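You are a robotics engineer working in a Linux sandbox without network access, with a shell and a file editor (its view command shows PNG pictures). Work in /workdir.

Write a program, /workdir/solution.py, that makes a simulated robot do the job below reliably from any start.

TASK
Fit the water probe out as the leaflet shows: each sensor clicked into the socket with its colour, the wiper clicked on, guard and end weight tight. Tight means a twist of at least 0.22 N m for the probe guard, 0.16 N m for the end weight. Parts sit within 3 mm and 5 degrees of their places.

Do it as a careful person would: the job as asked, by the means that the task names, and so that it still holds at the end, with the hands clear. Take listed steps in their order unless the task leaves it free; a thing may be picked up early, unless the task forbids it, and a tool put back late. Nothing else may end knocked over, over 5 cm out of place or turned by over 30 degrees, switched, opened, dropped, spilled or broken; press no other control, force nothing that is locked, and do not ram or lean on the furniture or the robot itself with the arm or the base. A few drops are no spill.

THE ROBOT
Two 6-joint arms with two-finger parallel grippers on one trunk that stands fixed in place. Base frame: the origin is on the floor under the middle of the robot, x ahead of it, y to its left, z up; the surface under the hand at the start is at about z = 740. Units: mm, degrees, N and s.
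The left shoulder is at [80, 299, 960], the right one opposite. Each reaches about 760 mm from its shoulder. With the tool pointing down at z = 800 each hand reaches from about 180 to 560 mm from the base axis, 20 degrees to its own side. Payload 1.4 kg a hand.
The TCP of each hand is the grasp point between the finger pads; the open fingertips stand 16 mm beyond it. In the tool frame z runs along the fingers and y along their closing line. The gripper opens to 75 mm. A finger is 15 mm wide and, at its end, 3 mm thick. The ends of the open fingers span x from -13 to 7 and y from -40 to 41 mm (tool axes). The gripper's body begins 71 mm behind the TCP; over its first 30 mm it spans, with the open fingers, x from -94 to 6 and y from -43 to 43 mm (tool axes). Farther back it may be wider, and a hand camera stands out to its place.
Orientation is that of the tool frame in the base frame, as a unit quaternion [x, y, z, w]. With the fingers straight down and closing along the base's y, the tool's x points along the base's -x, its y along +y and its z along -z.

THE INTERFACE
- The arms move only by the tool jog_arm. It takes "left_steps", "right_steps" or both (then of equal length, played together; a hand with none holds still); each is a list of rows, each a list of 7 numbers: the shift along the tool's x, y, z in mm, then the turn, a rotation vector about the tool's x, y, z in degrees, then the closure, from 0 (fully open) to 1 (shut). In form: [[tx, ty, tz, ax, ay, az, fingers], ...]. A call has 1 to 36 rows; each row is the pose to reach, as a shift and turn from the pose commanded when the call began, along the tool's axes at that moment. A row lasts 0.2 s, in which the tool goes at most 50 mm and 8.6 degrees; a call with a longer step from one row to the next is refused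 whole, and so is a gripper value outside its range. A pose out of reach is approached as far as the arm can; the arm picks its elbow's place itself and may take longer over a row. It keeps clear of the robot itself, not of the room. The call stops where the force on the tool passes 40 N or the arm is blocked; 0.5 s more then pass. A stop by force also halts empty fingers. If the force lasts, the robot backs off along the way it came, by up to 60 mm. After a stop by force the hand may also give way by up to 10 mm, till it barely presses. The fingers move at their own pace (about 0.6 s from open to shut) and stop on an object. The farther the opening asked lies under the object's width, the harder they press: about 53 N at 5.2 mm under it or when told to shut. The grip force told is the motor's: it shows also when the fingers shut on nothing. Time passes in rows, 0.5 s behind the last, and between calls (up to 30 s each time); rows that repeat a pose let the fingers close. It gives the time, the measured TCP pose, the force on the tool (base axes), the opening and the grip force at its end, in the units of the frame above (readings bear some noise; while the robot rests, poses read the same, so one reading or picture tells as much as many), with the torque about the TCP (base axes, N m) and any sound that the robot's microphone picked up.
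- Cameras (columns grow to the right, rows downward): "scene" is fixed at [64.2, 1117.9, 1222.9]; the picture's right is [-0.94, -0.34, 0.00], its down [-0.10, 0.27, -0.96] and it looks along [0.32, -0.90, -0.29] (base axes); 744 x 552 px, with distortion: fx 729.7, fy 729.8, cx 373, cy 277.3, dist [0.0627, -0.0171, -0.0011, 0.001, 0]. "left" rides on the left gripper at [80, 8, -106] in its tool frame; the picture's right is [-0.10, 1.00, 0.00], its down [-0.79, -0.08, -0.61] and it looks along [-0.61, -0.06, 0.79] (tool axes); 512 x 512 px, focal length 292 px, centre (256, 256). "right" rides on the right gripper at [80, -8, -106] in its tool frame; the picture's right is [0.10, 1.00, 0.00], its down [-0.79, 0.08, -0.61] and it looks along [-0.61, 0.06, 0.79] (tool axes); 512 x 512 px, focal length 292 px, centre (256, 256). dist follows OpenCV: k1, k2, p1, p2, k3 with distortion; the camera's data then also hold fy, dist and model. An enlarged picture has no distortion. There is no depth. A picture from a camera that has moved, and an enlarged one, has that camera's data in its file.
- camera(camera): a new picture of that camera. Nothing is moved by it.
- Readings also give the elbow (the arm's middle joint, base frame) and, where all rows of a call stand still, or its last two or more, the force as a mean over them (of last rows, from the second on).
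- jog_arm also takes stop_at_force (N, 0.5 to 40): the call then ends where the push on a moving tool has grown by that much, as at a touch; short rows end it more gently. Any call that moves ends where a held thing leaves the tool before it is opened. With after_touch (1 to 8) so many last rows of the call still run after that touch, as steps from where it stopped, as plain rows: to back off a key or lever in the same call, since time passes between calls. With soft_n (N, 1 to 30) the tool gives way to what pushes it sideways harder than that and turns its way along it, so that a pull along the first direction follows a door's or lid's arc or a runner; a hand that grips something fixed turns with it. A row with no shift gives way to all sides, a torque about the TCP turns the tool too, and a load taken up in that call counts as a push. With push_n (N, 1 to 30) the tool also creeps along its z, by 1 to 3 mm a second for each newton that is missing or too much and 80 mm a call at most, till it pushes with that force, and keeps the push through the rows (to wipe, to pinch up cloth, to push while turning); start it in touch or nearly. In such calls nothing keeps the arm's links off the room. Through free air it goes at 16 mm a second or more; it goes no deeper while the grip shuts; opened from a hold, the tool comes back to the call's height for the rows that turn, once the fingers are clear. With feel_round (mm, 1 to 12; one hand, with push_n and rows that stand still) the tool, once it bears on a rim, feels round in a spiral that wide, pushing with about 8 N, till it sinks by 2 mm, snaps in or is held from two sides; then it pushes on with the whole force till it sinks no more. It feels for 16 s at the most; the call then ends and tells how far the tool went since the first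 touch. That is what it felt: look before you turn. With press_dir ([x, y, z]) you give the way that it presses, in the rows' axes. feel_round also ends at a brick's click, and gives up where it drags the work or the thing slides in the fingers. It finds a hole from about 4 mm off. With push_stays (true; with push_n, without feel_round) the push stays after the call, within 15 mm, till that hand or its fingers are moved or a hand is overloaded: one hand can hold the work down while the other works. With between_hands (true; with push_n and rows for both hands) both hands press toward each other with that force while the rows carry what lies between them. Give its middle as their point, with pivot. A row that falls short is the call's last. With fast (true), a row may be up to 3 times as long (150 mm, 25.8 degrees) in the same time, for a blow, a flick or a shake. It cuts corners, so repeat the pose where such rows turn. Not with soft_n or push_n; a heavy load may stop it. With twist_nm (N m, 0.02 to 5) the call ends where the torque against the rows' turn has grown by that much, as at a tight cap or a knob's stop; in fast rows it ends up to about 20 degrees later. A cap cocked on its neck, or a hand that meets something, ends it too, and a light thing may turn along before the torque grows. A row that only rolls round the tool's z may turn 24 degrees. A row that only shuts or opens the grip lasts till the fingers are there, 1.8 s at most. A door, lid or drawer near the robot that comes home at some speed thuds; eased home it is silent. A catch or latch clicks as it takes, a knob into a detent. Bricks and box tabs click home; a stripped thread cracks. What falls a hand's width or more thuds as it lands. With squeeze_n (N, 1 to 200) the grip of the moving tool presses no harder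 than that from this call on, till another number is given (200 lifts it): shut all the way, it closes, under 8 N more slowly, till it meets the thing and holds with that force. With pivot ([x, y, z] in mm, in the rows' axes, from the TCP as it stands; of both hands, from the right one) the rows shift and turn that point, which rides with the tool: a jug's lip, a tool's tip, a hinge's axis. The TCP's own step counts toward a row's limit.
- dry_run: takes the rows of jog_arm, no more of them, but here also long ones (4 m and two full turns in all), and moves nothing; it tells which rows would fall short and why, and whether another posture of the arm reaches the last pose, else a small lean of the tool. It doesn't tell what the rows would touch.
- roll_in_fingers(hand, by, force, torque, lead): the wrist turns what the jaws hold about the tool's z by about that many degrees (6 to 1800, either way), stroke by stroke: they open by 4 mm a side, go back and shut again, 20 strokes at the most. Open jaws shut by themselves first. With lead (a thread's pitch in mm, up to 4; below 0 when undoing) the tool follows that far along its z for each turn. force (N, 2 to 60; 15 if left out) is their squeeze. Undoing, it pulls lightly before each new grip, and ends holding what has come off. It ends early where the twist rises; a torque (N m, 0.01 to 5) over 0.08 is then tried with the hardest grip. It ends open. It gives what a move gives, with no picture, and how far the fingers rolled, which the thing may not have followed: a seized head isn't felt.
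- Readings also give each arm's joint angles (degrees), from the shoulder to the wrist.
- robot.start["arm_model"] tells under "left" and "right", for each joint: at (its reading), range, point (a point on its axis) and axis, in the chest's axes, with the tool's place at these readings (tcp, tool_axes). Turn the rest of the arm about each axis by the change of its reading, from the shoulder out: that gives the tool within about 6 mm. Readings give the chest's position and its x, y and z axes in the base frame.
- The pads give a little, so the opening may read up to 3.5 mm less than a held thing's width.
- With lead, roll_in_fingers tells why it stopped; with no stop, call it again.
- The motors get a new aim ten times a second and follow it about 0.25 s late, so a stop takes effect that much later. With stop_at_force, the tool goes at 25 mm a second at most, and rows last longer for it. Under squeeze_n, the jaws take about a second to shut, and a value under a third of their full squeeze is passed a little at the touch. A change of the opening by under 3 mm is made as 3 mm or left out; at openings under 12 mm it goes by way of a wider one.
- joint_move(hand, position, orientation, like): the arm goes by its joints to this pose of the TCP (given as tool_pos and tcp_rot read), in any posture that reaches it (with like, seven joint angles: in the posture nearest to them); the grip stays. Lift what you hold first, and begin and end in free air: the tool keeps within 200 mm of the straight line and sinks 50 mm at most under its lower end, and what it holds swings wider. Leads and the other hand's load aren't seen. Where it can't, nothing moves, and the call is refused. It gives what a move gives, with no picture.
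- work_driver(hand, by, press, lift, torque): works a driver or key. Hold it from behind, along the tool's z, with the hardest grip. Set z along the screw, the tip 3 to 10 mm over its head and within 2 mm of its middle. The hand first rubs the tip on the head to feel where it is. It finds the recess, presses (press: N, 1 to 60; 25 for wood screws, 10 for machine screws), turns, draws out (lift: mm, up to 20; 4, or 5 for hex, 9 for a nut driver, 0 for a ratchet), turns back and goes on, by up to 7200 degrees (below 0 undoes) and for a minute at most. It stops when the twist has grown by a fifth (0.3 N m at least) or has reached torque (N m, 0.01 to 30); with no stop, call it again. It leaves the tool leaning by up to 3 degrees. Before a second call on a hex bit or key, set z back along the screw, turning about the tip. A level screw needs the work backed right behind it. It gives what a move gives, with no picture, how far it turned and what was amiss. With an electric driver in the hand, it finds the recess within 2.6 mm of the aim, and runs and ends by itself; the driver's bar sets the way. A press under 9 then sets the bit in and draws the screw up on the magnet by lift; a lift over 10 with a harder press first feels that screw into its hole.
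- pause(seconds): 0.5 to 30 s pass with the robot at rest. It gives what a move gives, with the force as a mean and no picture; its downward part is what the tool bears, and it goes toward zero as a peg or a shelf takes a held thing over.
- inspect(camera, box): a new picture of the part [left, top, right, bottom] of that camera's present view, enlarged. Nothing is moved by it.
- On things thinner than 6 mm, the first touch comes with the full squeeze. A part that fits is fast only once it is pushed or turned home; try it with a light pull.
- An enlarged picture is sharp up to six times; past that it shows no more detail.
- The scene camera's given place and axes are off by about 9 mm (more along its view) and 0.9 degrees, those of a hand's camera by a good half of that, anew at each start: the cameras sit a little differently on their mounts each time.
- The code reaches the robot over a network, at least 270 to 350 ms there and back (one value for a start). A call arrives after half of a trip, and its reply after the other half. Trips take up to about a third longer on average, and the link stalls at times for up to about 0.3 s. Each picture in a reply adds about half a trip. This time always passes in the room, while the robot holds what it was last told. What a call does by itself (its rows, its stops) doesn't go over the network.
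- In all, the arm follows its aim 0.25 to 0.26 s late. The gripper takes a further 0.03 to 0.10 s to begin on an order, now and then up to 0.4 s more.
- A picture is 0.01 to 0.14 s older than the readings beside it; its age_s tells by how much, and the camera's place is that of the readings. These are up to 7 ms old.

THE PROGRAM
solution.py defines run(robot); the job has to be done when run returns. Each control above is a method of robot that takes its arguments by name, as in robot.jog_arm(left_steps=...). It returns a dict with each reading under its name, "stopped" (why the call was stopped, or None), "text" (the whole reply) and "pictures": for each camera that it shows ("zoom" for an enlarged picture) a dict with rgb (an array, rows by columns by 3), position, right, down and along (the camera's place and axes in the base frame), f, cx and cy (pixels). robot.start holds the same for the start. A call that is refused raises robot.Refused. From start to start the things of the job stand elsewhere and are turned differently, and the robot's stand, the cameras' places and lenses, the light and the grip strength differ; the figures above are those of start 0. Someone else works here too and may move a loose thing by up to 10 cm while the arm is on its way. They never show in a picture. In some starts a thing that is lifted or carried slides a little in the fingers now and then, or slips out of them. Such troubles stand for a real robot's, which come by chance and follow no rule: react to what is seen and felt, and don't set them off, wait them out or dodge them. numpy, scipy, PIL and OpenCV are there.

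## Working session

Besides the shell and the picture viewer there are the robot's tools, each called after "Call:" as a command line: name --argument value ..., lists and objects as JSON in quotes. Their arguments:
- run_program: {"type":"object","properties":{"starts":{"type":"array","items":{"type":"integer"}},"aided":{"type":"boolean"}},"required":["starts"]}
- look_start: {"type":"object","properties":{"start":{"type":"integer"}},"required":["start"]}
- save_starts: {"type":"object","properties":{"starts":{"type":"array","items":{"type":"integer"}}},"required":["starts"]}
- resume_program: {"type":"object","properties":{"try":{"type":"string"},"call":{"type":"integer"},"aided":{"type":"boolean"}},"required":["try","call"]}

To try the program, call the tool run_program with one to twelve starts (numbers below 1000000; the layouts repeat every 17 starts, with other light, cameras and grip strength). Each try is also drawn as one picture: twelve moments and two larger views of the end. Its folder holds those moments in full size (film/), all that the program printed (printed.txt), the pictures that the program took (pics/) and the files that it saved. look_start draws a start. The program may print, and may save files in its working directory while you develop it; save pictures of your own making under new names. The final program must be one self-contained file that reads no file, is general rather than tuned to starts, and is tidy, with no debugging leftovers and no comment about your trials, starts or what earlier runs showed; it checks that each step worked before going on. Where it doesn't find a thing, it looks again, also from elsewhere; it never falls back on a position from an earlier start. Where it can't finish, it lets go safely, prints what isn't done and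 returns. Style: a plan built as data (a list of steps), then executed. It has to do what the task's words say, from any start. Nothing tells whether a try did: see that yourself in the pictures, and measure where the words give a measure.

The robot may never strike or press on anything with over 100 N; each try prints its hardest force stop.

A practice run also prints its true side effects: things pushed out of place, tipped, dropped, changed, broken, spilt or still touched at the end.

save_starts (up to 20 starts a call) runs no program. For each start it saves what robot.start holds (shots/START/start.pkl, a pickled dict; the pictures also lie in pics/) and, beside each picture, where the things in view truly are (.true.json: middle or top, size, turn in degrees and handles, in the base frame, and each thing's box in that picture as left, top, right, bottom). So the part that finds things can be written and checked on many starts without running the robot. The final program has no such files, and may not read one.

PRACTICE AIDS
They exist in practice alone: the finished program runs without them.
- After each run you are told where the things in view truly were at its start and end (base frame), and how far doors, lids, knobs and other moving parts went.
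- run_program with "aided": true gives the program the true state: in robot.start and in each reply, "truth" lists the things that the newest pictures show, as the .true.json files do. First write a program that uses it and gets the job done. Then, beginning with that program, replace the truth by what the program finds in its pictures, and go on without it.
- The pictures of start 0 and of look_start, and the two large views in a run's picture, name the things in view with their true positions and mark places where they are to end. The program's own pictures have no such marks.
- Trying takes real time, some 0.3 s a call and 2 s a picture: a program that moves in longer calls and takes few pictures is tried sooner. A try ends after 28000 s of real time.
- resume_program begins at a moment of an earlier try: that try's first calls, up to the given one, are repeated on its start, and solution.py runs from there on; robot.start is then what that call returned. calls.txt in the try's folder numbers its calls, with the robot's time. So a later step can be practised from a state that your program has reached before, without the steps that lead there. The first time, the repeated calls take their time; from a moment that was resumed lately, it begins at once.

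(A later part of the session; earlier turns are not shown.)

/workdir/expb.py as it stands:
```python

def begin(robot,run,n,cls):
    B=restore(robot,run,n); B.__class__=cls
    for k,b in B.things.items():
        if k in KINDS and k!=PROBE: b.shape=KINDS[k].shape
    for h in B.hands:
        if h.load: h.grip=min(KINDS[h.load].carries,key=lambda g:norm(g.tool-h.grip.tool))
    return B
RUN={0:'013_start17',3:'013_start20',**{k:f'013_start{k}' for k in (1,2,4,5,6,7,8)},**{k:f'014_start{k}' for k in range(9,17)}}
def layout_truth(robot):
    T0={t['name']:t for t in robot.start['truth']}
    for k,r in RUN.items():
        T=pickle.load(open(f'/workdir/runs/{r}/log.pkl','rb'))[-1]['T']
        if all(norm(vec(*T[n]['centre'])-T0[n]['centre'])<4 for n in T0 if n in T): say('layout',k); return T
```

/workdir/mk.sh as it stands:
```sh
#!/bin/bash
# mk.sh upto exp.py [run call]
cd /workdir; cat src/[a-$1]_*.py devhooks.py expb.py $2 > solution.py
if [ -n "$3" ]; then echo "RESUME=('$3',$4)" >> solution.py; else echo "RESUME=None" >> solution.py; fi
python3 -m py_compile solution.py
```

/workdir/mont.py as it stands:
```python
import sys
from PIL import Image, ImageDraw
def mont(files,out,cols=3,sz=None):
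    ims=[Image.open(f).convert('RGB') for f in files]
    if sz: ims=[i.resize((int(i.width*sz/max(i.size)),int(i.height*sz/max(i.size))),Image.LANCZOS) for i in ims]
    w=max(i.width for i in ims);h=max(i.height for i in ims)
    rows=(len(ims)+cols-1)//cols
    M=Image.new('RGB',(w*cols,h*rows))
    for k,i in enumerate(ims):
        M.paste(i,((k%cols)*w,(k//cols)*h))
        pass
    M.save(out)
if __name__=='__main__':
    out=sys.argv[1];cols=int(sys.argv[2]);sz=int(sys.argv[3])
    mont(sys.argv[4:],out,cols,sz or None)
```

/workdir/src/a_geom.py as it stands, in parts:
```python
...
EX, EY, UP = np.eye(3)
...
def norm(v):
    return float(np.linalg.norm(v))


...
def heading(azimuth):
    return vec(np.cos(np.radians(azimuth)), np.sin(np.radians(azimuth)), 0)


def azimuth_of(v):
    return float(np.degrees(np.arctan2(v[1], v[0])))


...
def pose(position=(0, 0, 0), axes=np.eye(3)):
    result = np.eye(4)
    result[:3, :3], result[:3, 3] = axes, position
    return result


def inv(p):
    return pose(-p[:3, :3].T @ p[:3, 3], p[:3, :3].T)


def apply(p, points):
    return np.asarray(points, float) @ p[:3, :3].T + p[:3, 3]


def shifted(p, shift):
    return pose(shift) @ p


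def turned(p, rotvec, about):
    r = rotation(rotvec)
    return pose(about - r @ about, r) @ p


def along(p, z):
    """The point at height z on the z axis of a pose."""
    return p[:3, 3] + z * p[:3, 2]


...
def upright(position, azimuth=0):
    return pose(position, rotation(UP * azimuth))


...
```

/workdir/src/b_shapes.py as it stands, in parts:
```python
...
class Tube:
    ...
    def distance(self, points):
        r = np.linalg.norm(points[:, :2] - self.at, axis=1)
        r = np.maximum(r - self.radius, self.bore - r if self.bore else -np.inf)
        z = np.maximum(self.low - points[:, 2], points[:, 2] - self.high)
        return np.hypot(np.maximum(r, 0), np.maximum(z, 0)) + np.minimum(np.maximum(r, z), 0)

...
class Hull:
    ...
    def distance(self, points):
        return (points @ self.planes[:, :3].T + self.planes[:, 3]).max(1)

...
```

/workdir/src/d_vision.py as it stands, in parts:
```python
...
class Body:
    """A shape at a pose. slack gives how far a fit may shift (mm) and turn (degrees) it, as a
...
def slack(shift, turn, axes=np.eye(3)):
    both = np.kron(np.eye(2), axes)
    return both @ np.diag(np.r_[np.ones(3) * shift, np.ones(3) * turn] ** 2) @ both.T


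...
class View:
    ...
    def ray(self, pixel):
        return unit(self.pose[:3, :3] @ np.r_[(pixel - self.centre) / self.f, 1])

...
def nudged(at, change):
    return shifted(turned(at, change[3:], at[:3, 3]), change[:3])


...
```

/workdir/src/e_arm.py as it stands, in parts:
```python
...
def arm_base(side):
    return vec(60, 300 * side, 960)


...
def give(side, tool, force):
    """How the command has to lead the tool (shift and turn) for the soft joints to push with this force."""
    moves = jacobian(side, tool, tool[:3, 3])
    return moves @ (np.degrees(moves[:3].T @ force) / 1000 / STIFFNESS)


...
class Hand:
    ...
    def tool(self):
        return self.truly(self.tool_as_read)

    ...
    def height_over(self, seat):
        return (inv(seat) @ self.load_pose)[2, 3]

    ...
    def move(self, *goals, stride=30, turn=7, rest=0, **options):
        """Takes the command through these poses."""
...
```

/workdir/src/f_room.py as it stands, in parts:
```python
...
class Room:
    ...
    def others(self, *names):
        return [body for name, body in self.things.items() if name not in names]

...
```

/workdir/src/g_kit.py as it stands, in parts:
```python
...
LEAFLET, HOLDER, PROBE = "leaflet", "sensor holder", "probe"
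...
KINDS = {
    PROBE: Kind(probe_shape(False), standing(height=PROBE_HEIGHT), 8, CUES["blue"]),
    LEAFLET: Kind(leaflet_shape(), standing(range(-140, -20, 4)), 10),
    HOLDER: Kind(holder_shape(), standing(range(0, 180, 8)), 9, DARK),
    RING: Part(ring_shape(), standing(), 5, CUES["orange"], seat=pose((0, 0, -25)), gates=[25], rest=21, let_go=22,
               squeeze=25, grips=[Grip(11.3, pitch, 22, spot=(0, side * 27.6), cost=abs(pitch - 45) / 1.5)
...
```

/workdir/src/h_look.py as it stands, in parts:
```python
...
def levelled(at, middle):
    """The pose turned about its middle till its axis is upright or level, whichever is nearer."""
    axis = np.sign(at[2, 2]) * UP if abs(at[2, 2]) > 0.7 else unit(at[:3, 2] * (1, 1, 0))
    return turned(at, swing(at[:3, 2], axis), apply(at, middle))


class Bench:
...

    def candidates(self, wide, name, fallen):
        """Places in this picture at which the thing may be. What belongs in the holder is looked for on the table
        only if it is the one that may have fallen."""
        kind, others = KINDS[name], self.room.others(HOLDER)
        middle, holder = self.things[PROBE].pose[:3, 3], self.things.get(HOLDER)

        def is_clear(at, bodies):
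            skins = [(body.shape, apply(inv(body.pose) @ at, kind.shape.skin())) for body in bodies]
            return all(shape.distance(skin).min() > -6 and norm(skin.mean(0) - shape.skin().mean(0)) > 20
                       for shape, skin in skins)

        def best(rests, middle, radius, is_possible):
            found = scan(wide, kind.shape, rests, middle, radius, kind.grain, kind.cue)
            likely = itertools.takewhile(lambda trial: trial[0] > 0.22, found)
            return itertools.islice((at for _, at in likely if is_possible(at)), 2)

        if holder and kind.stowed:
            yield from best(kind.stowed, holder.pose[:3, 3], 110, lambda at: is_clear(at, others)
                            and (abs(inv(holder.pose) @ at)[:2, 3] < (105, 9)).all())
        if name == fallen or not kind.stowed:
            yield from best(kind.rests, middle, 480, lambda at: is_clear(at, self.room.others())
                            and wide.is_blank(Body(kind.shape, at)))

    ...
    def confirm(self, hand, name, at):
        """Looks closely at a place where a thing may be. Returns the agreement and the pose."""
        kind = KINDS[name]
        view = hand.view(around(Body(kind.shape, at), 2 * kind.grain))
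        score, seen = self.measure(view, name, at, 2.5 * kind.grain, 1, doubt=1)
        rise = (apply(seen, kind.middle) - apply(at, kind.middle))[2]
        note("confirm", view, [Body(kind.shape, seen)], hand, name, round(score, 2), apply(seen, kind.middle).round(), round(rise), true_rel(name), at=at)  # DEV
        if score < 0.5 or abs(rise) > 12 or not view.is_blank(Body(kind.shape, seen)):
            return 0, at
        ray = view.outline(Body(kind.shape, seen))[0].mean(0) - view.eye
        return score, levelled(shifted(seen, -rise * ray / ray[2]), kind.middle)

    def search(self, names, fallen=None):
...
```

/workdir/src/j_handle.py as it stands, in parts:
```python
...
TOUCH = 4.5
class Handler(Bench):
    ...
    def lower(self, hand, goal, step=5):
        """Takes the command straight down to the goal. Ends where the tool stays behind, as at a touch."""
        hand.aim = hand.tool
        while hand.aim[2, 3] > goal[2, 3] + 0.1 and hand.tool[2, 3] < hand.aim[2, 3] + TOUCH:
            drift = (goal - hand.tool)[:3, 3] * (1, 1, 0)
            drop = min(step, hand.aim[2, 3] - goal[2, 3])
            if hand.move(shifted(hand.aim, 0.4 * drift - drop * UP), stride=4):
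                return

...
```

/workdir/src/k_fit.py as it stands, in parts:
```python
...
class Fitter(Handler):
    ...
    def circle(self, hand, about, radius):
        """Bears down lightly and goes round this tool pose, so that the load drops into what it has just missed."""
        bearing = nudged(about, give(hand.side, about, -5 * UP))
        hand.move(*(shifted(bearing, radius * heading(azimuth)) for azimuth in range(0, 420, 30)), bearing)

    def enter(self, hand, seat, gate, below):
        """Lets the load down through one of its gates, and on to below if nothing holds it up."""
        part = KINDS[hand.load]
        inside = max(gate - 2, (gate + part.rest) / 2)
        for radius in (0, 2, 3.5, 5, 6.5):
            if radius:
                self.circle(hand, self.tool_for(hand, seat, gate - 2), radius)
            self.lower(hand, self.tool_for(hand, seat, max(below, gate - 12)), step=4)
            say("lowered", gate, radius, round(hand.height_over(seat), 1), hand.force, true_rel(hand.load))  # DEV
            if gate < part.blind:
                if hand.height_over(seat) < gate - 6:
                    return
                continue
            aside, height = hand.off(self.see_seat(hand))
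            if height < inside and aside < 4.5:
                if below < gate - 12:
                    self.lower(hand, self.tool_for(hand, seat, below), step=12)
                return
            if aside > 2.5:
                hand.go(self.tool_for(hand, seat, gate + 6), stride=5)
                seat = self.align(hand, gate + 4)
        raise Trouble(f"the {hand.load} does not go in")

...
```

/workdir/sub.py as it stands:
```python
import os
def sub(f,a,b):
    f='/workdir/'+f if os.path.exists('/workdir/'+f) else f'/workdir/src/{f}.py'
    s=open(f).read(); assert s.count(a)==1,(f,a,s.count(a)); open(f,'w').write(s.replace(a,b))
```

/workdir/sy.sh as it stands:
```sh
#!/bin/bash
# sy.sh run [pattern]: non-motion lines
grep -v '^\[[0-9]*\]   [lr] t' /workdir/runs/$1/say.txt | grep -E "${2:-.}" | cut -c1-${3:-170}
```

View /workdir/tmp/m.jpg

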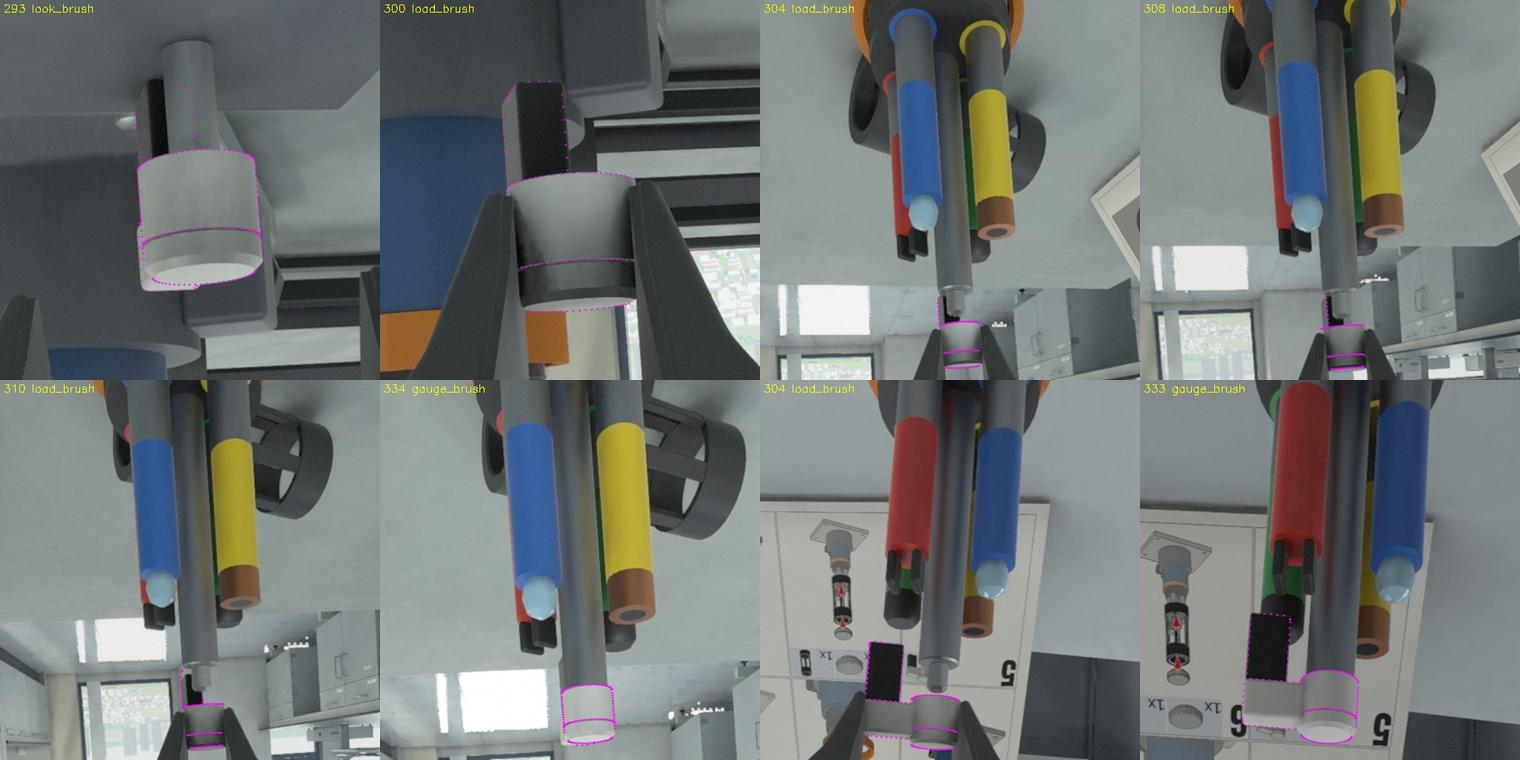

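```bash
cd /workdir && python3 - <<'E'
from sub import sub
sub('j_handle','''        pinch, best, spins = along(tool, 9), (0, None), [0] if KINDS[hand.load].is_round else [0, -8, 8]
''','''        pinch, best = along(tool, 9), (0, None)
''')
sub('j_handle','''            for angle, spin in itertools.product(swings, spins):
                seen = Body(shape, turned(hand.load_pose @ upright((0, 0, 0), spin), angle * tool[:3, 1], pinch))
''','''            for angle in swings:
                seen = Body(shape, turned(hand.load_pose, angle * tool[:3, 1], pinch))
''')
sub('j_handle','''                seen.slack += slack(0, (0, 0, max(spins) / 2), seen.pose[:3, :3])
''','')
E
for s in 31 27; do ./sy.sh 051_start$s 'confirm end' 150|head -5; ./sy.sh 051_start$s 'STEP|choice|look|confirm|gauge|TROUBLE' 150 | awk '/STEP end w/{f=1} f' | head -12; echo; done;  ./sy.sh 051_start25 'confirm probe' 150|head -5; ./sy.sh 051_start25 'STEP|choice|look|confirm|gauge|TROUBLE' 150 | awk '/STEP probe g/{f=1} f' | head -14
```

```text
[30] confirm end weight 0.21 [547. 306. 751.] 0 ('T', 318, 211, 740, 52, 0)
[31] confirm end weight 0.6 [319. 209. 750.] -1 ('T', 318, 211, 740, 52, 0)
[39] confirm end weight 0.36 [473. 534. 744.] -7 ('T', 318, 211, 740, 52, 0)
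[40] confirm end weight 0.33 [399. 583. 755.] 4 ('T', 318, 211, 740, 52, 0)
[47] confirm end weight 0.22 [343. -94. 753.] 2 ('T', 318, 211, 740, 52, 0)
[551] STEP end weight 91 819.2
[551] choice end weight left 0 32 False
[553] look end weight 0.0 [611.41 104.59 757.1 ] [-1.63 21.61 17.1 ] [-0.    0.01 -0.  ] ('T', 318, 211, 740, 52, 0)
[553] TROUBLE the end weight is not where it was ('T', 318, 211, 740, 52, 0)
[553] STEP end weight 91 825.1
[555] gauge end weight 0.34 [-0.28  0.21 -0.1 ] [-0.04  0.15 -0.02] ('T', 318, 211, 740, 52, 0)
[559] confirm end weight 0.47 [321. 210. 747.] -4 ('T', 318, 211, 740, 52, 0)
[560] confirm leaflet 0.47 [480.  -1. 874.] 2 None
[561] confirm leaflet 0.0 [226. -42. 869.] -3 None
[565] confirm sensor holder 1.0 [395. 517. 751.] -2 ('T', 394, 515, 740, -45, 0)
[566] confirm end weight 0.67 [320. 211. 749.] -1 ('T', 318, 211, 740, 52, 0)
[567] confirm end weight 0.18 [364. 446. 752.] 2 ('T', 318, 211, 740, 52, 0)

[29] confirm end weight 0.25 [749. 310. 757.] 7 ('T', 512, 433, 740, -138, 0)
[30] confirm end weight 0.22 [731. 330. 755.] 5 ('T', 512, 433, 740, -138, 0)
[42] confirm end weight 0.91 [507. 439. 748.] -3 ('T', 512, 433, 740, -138, 0)
[562] confirm end weight 0.2 [429. 250. 740.] -11 ('T', 518, 485, 740, -139, 0)
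[569] confirm end weight 0.81 [510. 491. 751.] 0 ('T', 518, 485, 740, -139, 0)
[553] STEP end weight 94 856.1
[553] choice end weight left 0 30 False
[556] look end weight 0.16 [481.03 452.87 766.89] [-23.16  14.78  26.89] [0.07 0.25 0.  ] ('T', 518, 485, 740, -139, 0)
[556] TROUBLE the end weight is not where it was ('T', 518, 485, 740, -139, 0)
[556] STEP end weight 94 866.4
[558] gauge end weight 0.32 [-0.15  0.2   0.25] [-0.06 -0.06  0.  ] ('T', 518, 485, 740, -139, 0)
[562] confirm end weight 0.2 [429. 250. 740.] -11 ('T', 518, 485, 740, -139, 0)
[563] confirm leaflet 0.0 [ 259. -108.  881.] 9 None
[564] confirm leaflet 0.0 [ 377. -227.  879.] 7 None
[568] confirm sensor holder 0.97 [333. 522. 750.] -3 ('T', 338, 515, 740, -67, 0)
[569] confirm end weight 0.81 [510. 491. 751.] 0 ('T', 518, 485, 740, -139, 0)
[570] confirm leaflet 0.57 [688. 506. 875.] 3 None

[43] confirm probe guard 0.86 [ 356. -223.  770.] 1 ('T', 361, -226, 740, 165, 90)
[384] confirm probe guard 0.87 [ 308. -148.  769.] 0 ('T', 313, -151, 736, -106, 90)
[340] STEP probe guard 66 486.7
[374] choice probe guard right 12 23 True
[376] look probe guard 0.1 [ 436.25 -257.63  795.36] [ 16.23 -16.65  26.36] [ 0.    0.01 -0.53] ('T', 313, -151, 736, -106, 90)
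[376] TROUBLE the probe guard is not where it was ('T', 313, -151, 736, -106, 90)
[376] STEP probe guard 73 544.2
[378] gauge probe guard 0.32 [-0.06 -0.13 14.23] [0.28 0.22 0.08] ('T', 313, -151, 736, -106, 90)
[383] confirm sensor holder 1.0 [407. 226. 755.] 2 ('T', 415, 222, 740, -94, 0)
[384] confirm probe guard 0.87 [ 308. -148.  769.] 0 ('T', 313, -151, 736, -106, 90)
[385] confirm end weight 0.32 [599. 258. 750.] 0 ('T', 560, -245, 740, 71, 0)
[386] confirm end weight 0.29 [909.  58. 753.] 3 ('T', 560, -245, 740, 71, 0)
[387] confirm leaflet 0.3 [554. 128. 842.] -30 None
[388] confirm leaflet 0.98 [709.  72. 864.] -8 None
[396] confirm end weight 0.85 [ 555. -246.  745.] -6 ('T', 560, -245, 740, 71, 0)
[430] choice probe guard right 12 22 True
```

```bash
cd /workdir && ./sy.sh 051_start26 'STEP|choice|lowered|rel |TROUBLE' 150 | awk '/STEP probe g/{f=1} /STEP end w/{f=0} f' | head -50; grep -n "force" runs/051_start26/say.txt runs/051_start27/say.txt | grep -i stop | cut -c1-260
```

```text
[341] STEP probe guard 66 495.4
[375] choice probe guard right 15 25 True
[400] choice probe guard right 4 20 False
[413] rel [ -0.6   2.1 129.    0.4  -0. ] ('T', 509, 111, 964, -131, 1)
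[415] rel [  0.7   0.  113.2   0.4  -0.3] ('T', 511, 112, 948, -131, 1)
[419] lowered 110 0 96.7 [-2.9 -1.4  2.5] ('T', 512, 112, 932, -131, 1)
[420] rel [ 1.  -0.9 96.9  0.7 -0.4] ('T', 512, 112, 932, -131, 1)
[423] rel [-0.2  0.3 85.2  0.8 -0.3] ('T', 511, 111, 920, -131, 1)
[428] lowered 80 0 69.4 [0.2 0.  0.5] ('T', 510, 110, 905, -131, 1)
[429] rel [-0.6  0.5 69.3  0.9 -0.4] ('T', 510, 110, 905, -131, 1)
[437] lowered 14 0 11.7 [-20.2 -18.2  12.7] ('T', 512, 112, 850, -128, 0)
[440] lowered 14 2 12.9 [-9.5 -9.   5. ] ('T', 512, 112, 850, -128, 0)
[443] lowered 14 3.5 11.2 [-24.3 -21.1  14.1] ('T', 512, 112, 850, -128, 0)
[446] lowered 14 5 11.3 [-19.6 -17.6  13. ] ('T', 512, 112, 850, -129, 0)
[449] lowered 14 6.5 10.8 [-19.8 -17.3  15.2] ('T', 513, 112, 850, -129, 0)
[449] TROUBLE the probe guard does not go in ('T', 513, 112, 850, -129, 0)
[449] STEP probe guard 82 665.6
[451] rel [ -0.4   2.  115.9   1.9  -2.7] ('T', 512, 113, 949, -127, 4)
[453] rel [  0.5  -0.7 115.3   0.1  -0.2] ('T', 511, 111, 951, -128, 1)
[458] lowered 110 0 98.7 [ 2.6  2.7 -1.4] ('T', 511, 111, 934, -128, 1)
[459] rel [ 0.5 -0.7 98.8  0.3 -0.4] ('T', 511, 111, 934, -128, 1)
[462] rel [ 0.2 -0.2 84.6  0.6 -0.6] ('T', 511, 111, 920, -128, 1)
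[467] lowered 80 0 67.5 [-2.7 -0.2  0.7] ('T', 511, 111, 903, -128, 1)
[468] rel [ 0.4 -0.6 67.8 -0.1  0.4] ('T', 511, 111, 903, -128, 1)
[476] lowered 14 0 13.0 [-8.5 -7.5  6.9] ('T', 512, 111, 850, -128, 1)
[478] lowered 14 2 5.2 [ 3.1  3.9 -2.1] ('T', 510, 110, 842, -127, 0)
runs/051_start26/say.txt:597:[438]   r t651.3 [506.21 112.66 865.38] n15 err [ 6.54  4.78 20.54] [ 2.5  -3.76  0.08] F[-10.7, -9.2, 3.7] T[0.2, -0.27, -0.09] gap 56.0/51.3  stops so far: 1, the hardest at 40 N | stopped in row 4 (right hand): the force on the 
runs/051_start26/say.txt:599:[440]   r t654.0 [505.71 113.47 865.27] n2 err [0.59 0.63 7.89] [ 0.8  -0.83 -0.21] F[-9.5, -9.0, 5.0] T[0.01, 0.01, -0.05] gap 56.0/51.3  stops so far: 2, the hardest at 41 N | stopped in row 2 (right hand): the force on the tool 
runs/051_start26/say.txt:601:[441]   r t655.5 [506.2  113.06 865.27] n15 err [ 6.55  5.17 20.43] [ 2.7  -3.95 -0.14] F[-12.2, -10.9, 3.6] T[0.35, -0.37, 0.05] gap 56.0/51.0  stops so far: 3, the hardest at 43 N | stopped in row 3 (right hand): the force on the
runs/051_start26/say.txt:605:[444]   r t659.4 [506.4  112.65 865.17] n15 err [ 6.75  4.74 20.32] [ 2.53 -3.57 -0.15] F[-11.9, -9.1, 6.1] T[0.29, -0.3, 0.03] gap 56.0/51.3  stops so far: 4, the hardest at 45 N | stopped in row 3 (right hand): the force on the t
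runs/051_start26/say.txt:609:[447]   r t663.2 [506.79 112.65 864.87] n15 err [ 7.16  4.72 20.01] [ 2.69 -3.69 -0.35] F[-15.6, -12.3, 5.2] T[0.32, -0.42, -0.02] gap 56.0/51.2  stops so far: 5, the hardest at 53 N | stopped in row 3 (right hand): the force on th
runs/051_start27/say.txt:655:[507]   r t771.5 [420.19 301.67 855.86] n12 err [ 2.22 -4.45  1.38] [ 0.01  1.35 30.93] F[-0.8, 0.7, 1.3] T[-0.19, 0.2, -0.09] gap 56.2/29.7 {'twist_nm': 0.3} stops so far: 1, the hardest at 40 N | stopped in row 9 (right hand): th
```

```bash
cd /workdir && grep -E '^\[(42[4-9]|43[0-7]|46[89]|47[0-8])\]   r' runs/051_start26/say.txt | cut -c1-150; grep -E '^\[50[5-9]\]' runs/051_start27/say.txt | cut -c1-420
```

```text
[424]   r t632.3 [504.89 111.11 933.53] n2 err [ 0.3  -0.95 -0.09] [-0.11  0.04 -0.1 ] F[0.5, 0.2, 0.8] T[-0.05, 0.04, -0.01] gap 56.8/53.3  
[425]   r t633.6 [504.68 111.8  929.93] n2 err [ 0.14 -0.67  0.31] [-0.05 -0.11 -0.09] F[0.2, 0.5, 1.0] T[-0.02, 0.03, 0.0] gap 56.8/53.8  
[426]   r t634.9 [504.97 111.8  926.63] n2 err [ 0.41 -0.81  1.01] [ 0.  0. -0.] F[-0.2, -0.3, -0.2] T[-0.03, 0.06, 0.0] gap 56.8/54.1  
[427]   r t636.2 [503.76 111.57 921.94] n2 err [-0.71 -1.17  0.31] [-0.03  0.07 -0.03] F[-0.4, -0.3, 0.7] T[-0.03, 0.05, 0.02] gap 56.8/53.4  
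[428]   r t637.2 [503.66 111.57 921.84] n1 err [-1.2  -1.4   1.43] [-0.11  0.04 -0.1 ] F[0.2, 0.0, 0.5] T[-0.05, 0.03, 0.0] gap 56.8/54.1  
[430]   r t639.7 [505.9  113.35 908.34] n4 err [ 1.75  1.33 -1.5 ] [ 0.  0. -0.] F[-2.6, -3.2, 0.9] T[-0.05, 0.0, -0.01] gap 56.8/53.6  
[431]   r t641.4 [505.37 113.02 896.25] n4 err [ 1.62  1.24 -1.59] [ 0.11 -0.04  0.1 ] F[-1.0, -0.3, 1.3] T[-0.04, 0.01, 0.01] gap 56.8/53.7  
[432]   r t643.1 [505.55 112.29 885.26] n4 err [ 1.98  0.64 -0.58] [ 0.  0. -0.] F[0.0, 1.4, 1.5] T[-0.08, 0.03, 0.01] gap 56.8/53.9  
[433]   r t644.8 [505.11 113.06 871.87] n4 err [ 1.8   1.23 -1.97] [ 0.14 -0.12  0.07] F[-2.5, -2.1, 0.3] T[-0.02, 0.06, 0.03] gap 56.0/52.2  
[434]   r t645.8 [504.6  113.15 869.07] n1 err [ 1.37  1.45 -1.38] [ 0.2  -0.27  0.07] F[0.0, 0.2, 2.5] T[-0.04, 0.09, 0.03] gap 56.0/51.9  
[435]   r t647.1 [504.59 113.44 866.07] n2 err [-0.13  0.42  1.  ] [ 0.03 -0.07  0.03] F[-7.6, -6.2, 4.1] T[-0.18, 0.21, 0.02] gap 56.0/50.8  
[436]   r t648.4 [505.1  113.55 865.17] n2 err [0.24 0.77 4.1 ] [ 0.17 -0.45  0.01] F[-14.0, -11.6, 8.7] T[-0.33, 0.28, 0.02] gap 56.0/51.7  
[437]   r t649.6 [506.3  112.86 864.07] n2 err [1.53 0.37 7.  ] [ 0.48 -0.87 -0.21] F[-20.2, -18.2, 12.7] T[-0.25, 0.18, -0.08] gap 56.0/51.3  
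[469]   r t689.6 [504.54 112.97 907.45] n4 err [-0.08  0.94  0.21] [ 0.03 -0.07  0.03] F[-1.5, -2.9, 2.1] T[0.02, 0.06, 0.0] gap 56.0/51.1  stops so f
[470]   r t691.3 [504.41 111.64 895.46] n4 err [-0.19 -0.1   0.22] [-0.  0. -0.] F[-1.0, 0.1, 0.5] T[-0.05, 0.07, 0.0] gap 56.0/51.3  stops so far: 5,
[471]   r t692.9 [505.18 111.81 883.27] n4 err [ 0.53 -0.16  0.02] [ 0.  0. -0.] F[-2.7, -2.2, 0.6] T[-0.03, 0.07, -0.04] gap 56.0/51.4  stops so far:
[472]   r t694.6 [505.55 112.19 872.67] n4 err [1.16 0.06 1.43] [ 0.1  -0.04 -0.05] F[0.1, 0.3, 1.2] T[-0.01, 0.06, -0.02] gap 56.0/50.7  stops so far
[473]   r t695.7 [505.43 112.68 870.68] n1 err [1.46 0.53 0.92] [-0.14  0.12 -0.07] F[-1.8, -2.7, 0.7] T[-0.04, 0.06, -0.03] gap 56.0/51.4  stops so f
[474]   r t696.9 [505.43 111.88 866.68] n2 err [ 0.36 -0.66  0.  ] [ 0.26 -0.25 -0.01] F[0.2, 0.5, 0.1] T[-0.01, 0.05, 0.01] gap 56.0/50.8  stops so f
[475]   r t698.2 [504.92 112.77 864.88] n2 err [0.2  0.05 2.2 ] [ 0.37 -0.29  0.09] F[-2.3, -1.8, 2.7] T[-0.16, 0.19, -0.01] gap 56.0/50.8  stops so f
[476]   r t699.5 [505.93 112.89 864.77] n2 err [1.37 0.35 6.09] [ 0.96 -0.94  0.01] F[-8.5, -7.5, 6.9] T[-0.29, 0.35, -0.03] gap 56.0/51.4  stops so f
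[477]   r t703.4 [502.21 112.22 857.3 ] n15 err [ 2.62  4.56 13.42] [ 2.13 -2.54  0.33] F[4.5, 3.9, -1.4] T[-0.01, -0.03, 0.05] gap 56.0/51.3  stops s
[478]   r t704.4 [503.42 110.63 857.  ] n1 err [ 0.27 -1.62  0.74] [ 0.  0. -0.] F[3.1, 3.9, -2.1] T[0.14, -0.08, -0.03] gap 56.0/51.2  stops so far: 
[505]   r t767.0 [422.4  304.12 856.5 ] n1 err [0.27 0.49 1.57] [ 0.24  0.14 -0.13] F[-8.2, -9.5, 2.1] T[0.04, -0.07, 0.02] gap 75.0/0.0  
[506]   r t769.0 [420.92 304.12 856.12] n2 err [-1.21  0.5   1.19] [0.5  0.36 0.14] F[2.8, 2.2, 0.2] T[0.1, 0.06, 0.13] gap 56.2/30.6 {'squeeze_n': 38.0} 
[507]   r t771.5 [420.19 301.67 855.86] n12 err [ 2.22 -4.45  1.38] [ 0.01  1.35 30.93] F[-0.8, 0.7, 1.3] T[-0.19, 0.2, -0.09] gap 56.2/29.7 {'twist_nm': 0.3} stops so far: 1, the hardest at 40 N | stopped in row 9 (right hand): the force on the tool passed its limit at 40 N (the readings are from after the stop); the commanded pose is now the measured one
[507] stroke 56.2 31 -0.1 True ('T', 424, 297, 838, 99, 0)
[508]   r t773.0 [417.78 302.69 855.79] n3 err [-2.12  0.95 -0.05] [-0.02 -0.1   1.84] F[-0.4, -4.7, 1.6] T[0.05, 0.06, 0.09] gap 56.2/30.1  stops so far: 1, the hardest at 40 N
[508] twist 0.11
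[509]   r t774.4 [418.37 302.37 855.41] n3 err [-1.24  0.54 -0.42] [-0.2   0.01  0.93] F[-7.3, -11.5, 4.0] T[0.13, 0.12, 0.13] gap 56.2/29.9  stops so far: 1, the hardest at 40 N
[509] twist 0.13
```

```bash
cd /workdir && ./sy.sh 051_start31 'confirm (end|bumper)' 120 | head -20; python3 mont.py tmp/m.jpg 4 380 runs/051_start31/dbg/0031_conf* runs/051_start31/dbg/00[4-9]*_confirm_weight* runs/051_start31/dbg/056[6]_conf* runs/051_start31/dbg/0559_conf*
```

```text
[28] confirm bumper ring 0.98 [626.  98. 742.] -4 ('T', 624, 99, 740, -109, 0)
[30] confirm end weight 0.21 [547. 306. 751.] 0 ('T', 318, 211, 740, 52, 0)
[31] confirm end weight 0.6 [319. 209. 750.] -1 ('T', 318, 211, 740, 52, 0)
[39] confirm end weight 0.36 [473. 534. 744.] -7 ('T', 318, 211, 740, 52, 0)
[40] confirm end weight 0.33 [399. 583. 755.] 4 ('T', 318, 211, 740, 52, 0)
[47] confirm end weight 0.22 [343. -94. 753.] 2 ('T', 318, 211, 740, 52, 0)
[48] confirm end weight 0.23 [565. 214. 751.] 1 ('T', 318, 211, 740, 52, 0)
[52] confirm end weight 0.18 [ 360. -141.  749.] -1 ('T', 318, 211, 740, 52, 0)
[53] confirm end weight 0.13 [ 344. -137.  744.] -6 ('T', 318, 211, 740, 52, 0)
[57] confirm end weight 0.75 [614.  84. 749.] -2 ('T', 318, 211, 740, 52, 0)
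[559] confirm end weight 0.47 [321. 210. 747.] -4 ('T', 318, 211, 740, 52, 0)
[566] confirm end weight 0.67 [320. 211. 749.] -1 ('T', 318, 211, 740, 52, 0)
[567] confirm end weight 0.18 [364. 446. 752.] 2 ('T', 318, 211, 740, 52, 0)
[574] confirm end weight 0.24 [342. -95. 754.] 3 ('T', 318, 211, 740, 52, 0)
[575] confirm end weight 0.43 [313. 189. 754.] 4 ('T', 318, 211, 740, 52, 0)
[581] confirm end weight 0.19 [ 357. -141.  753.] 3 ('T', 318, 211, 740, 52, 0)
[587] confirm end weight 0.3 [747. 494. 753.] 3 ('T', 318, 211, 740, 52, 0)
[588] confirm end weight 0.25 [582. 455. 753.] 2 ('T', 318, 211, 740, 52, 0)
[597] confirm end weight 0.19 [398. 426. 743.] -8 ('T', 318, 211, 740, 52, 0)
[598] confirm end weight 0.2 [369. 451. 746.] -5 ('T', 318, 211, 740, 52, 0)
```

View /workdir/tmp/m.jpg

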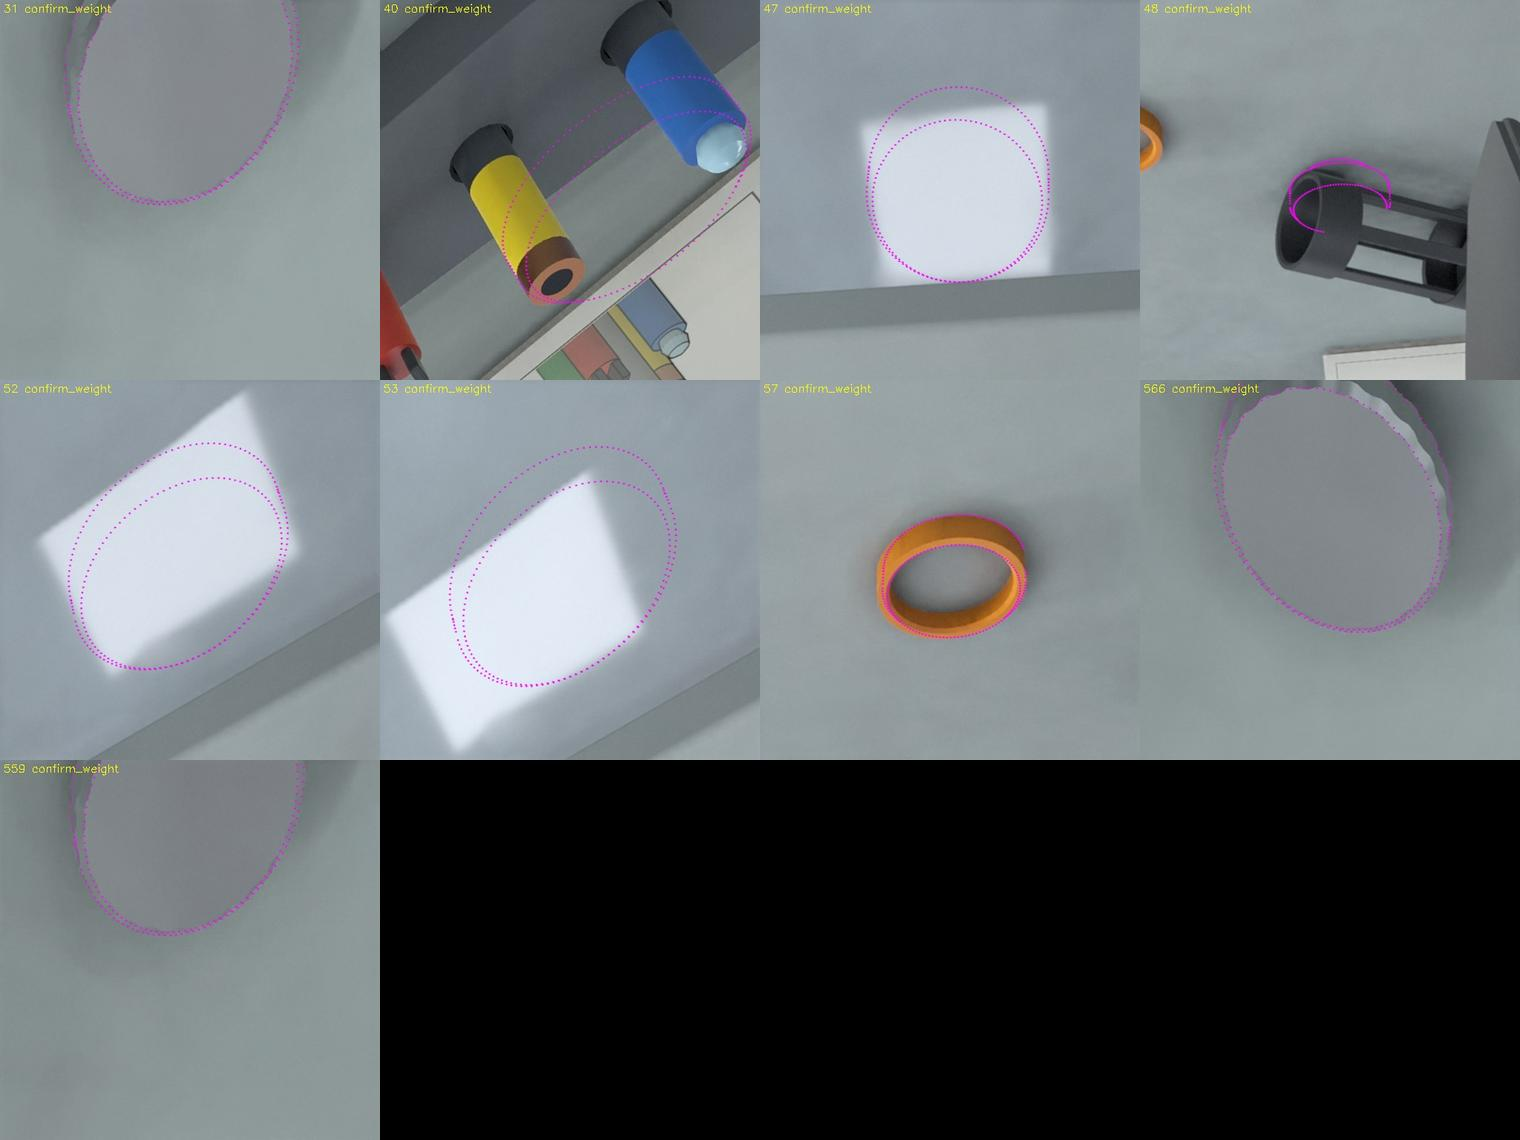

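```bash
cd /workdir && python3 - <<'E'
from sub import sub
sub('h_look','''        kind, others = KINDS[name], self.room.others(HOLDER)
        middle, holder = self.things[PROBE].pose[:3, 3], self.things.get(HOLDER)

        def is_clear(at, bodies):
            skins = [(body.shape, apply(inv(body.pose) @ at, kind.shape.skin())) for body in bodies]
            return all(shape.distance(skin).min() > -6 and norm(skin.mean(0) - shape.skin().mean(0)) > 20
                       for shape, skin in skins)

''','''        kind, middle, holder = KINDS[name], self.things[PROBE].pose[:3, 3], self.things.get(HOLDER)

''')
sub('h_look','''lambda at: is_clear(at, others)
''','''lambda at: self.is_clear(name, at, HOLDER)
''')
sub('h_look','''lambda at: is_clear(at, self.room.others())
''','''lambda at: self.is_clear(name, at)
''')
sub('h_look','''    def candidates(self, wide''','''    def is_clear(self, name, at, *but):
        """Whether the thing, at this pose, would keep out of the known things but these."""
        skins = [(body.shape, apply(inv(body.pose) @ at, KINDS[name].shape.skin())) for body in self.room.others(*but)]
        return all(shape.distance(skin).min() > -6 and norm(skin.mean(0) - shape.skin().mean(0)) > 22
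                   for shape, skin in skins)

    def candidates(self, wide''')
sub('h_look','''        return score, levelled(shifted(seen, -rise * ray / ray[2]), kind.middle)
''','''        seen = levelled(shifted(seen, -rise * ray / ray[2]), kind.middle)
        return score * self.is_clear(name, seen, HOLDER), seen
''')
sub('j_handle','''        """Takes the command straight down to the goal. Ends where the tool stays behind, as at a touch."""
        hand.aim = hand.tool
        while hand.aim[2, 3] > goal[2, 3] + 0.1 and hand.tool[2, 3] < hand.aim[2, 3] + TOUCH:
''','''        """Takes the command straight down to the goal. Ends at a touch: the tool stays behind, or the force grows."""
        hand.aim, before = hand.tool, hand.force
        while goal[2, 3] + 0.1 < hand.aim[2, 3] > hand.tool[2, 3] - TOUCH and norm(hand.force - before) < 15:
''')
sub('k_fit','''        bearing = nudged(about, give(hand.side, about, -5 * UP))
        hand.move(*(shifted(bearing, radius * heading(azimuth)) for azimuth in range(0, 420, 30)), bearing)
''','''        bearing = nudged(about, give(hand.side, about, -5 * UP))
        inward = azimuth_of(arm_base(hand.side) - about[:3, 3])
        hand.move(*(shifted(bearing, radius * heading(inward + turn)) for turn in range(-30, 390, 30)), bearing)
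''')
sub('k_fit','''                if hand.height_over(seat) < gate - 6:
                    return
                continue
''','''                if hand.height_over(seat) < gate - 6:
                    return
                seat = shifted(seat, hand.force * (0.08, 0.08, 0))
                continue
''')
E
./mk.sh l exp0.py
```

```text
(no output)
```

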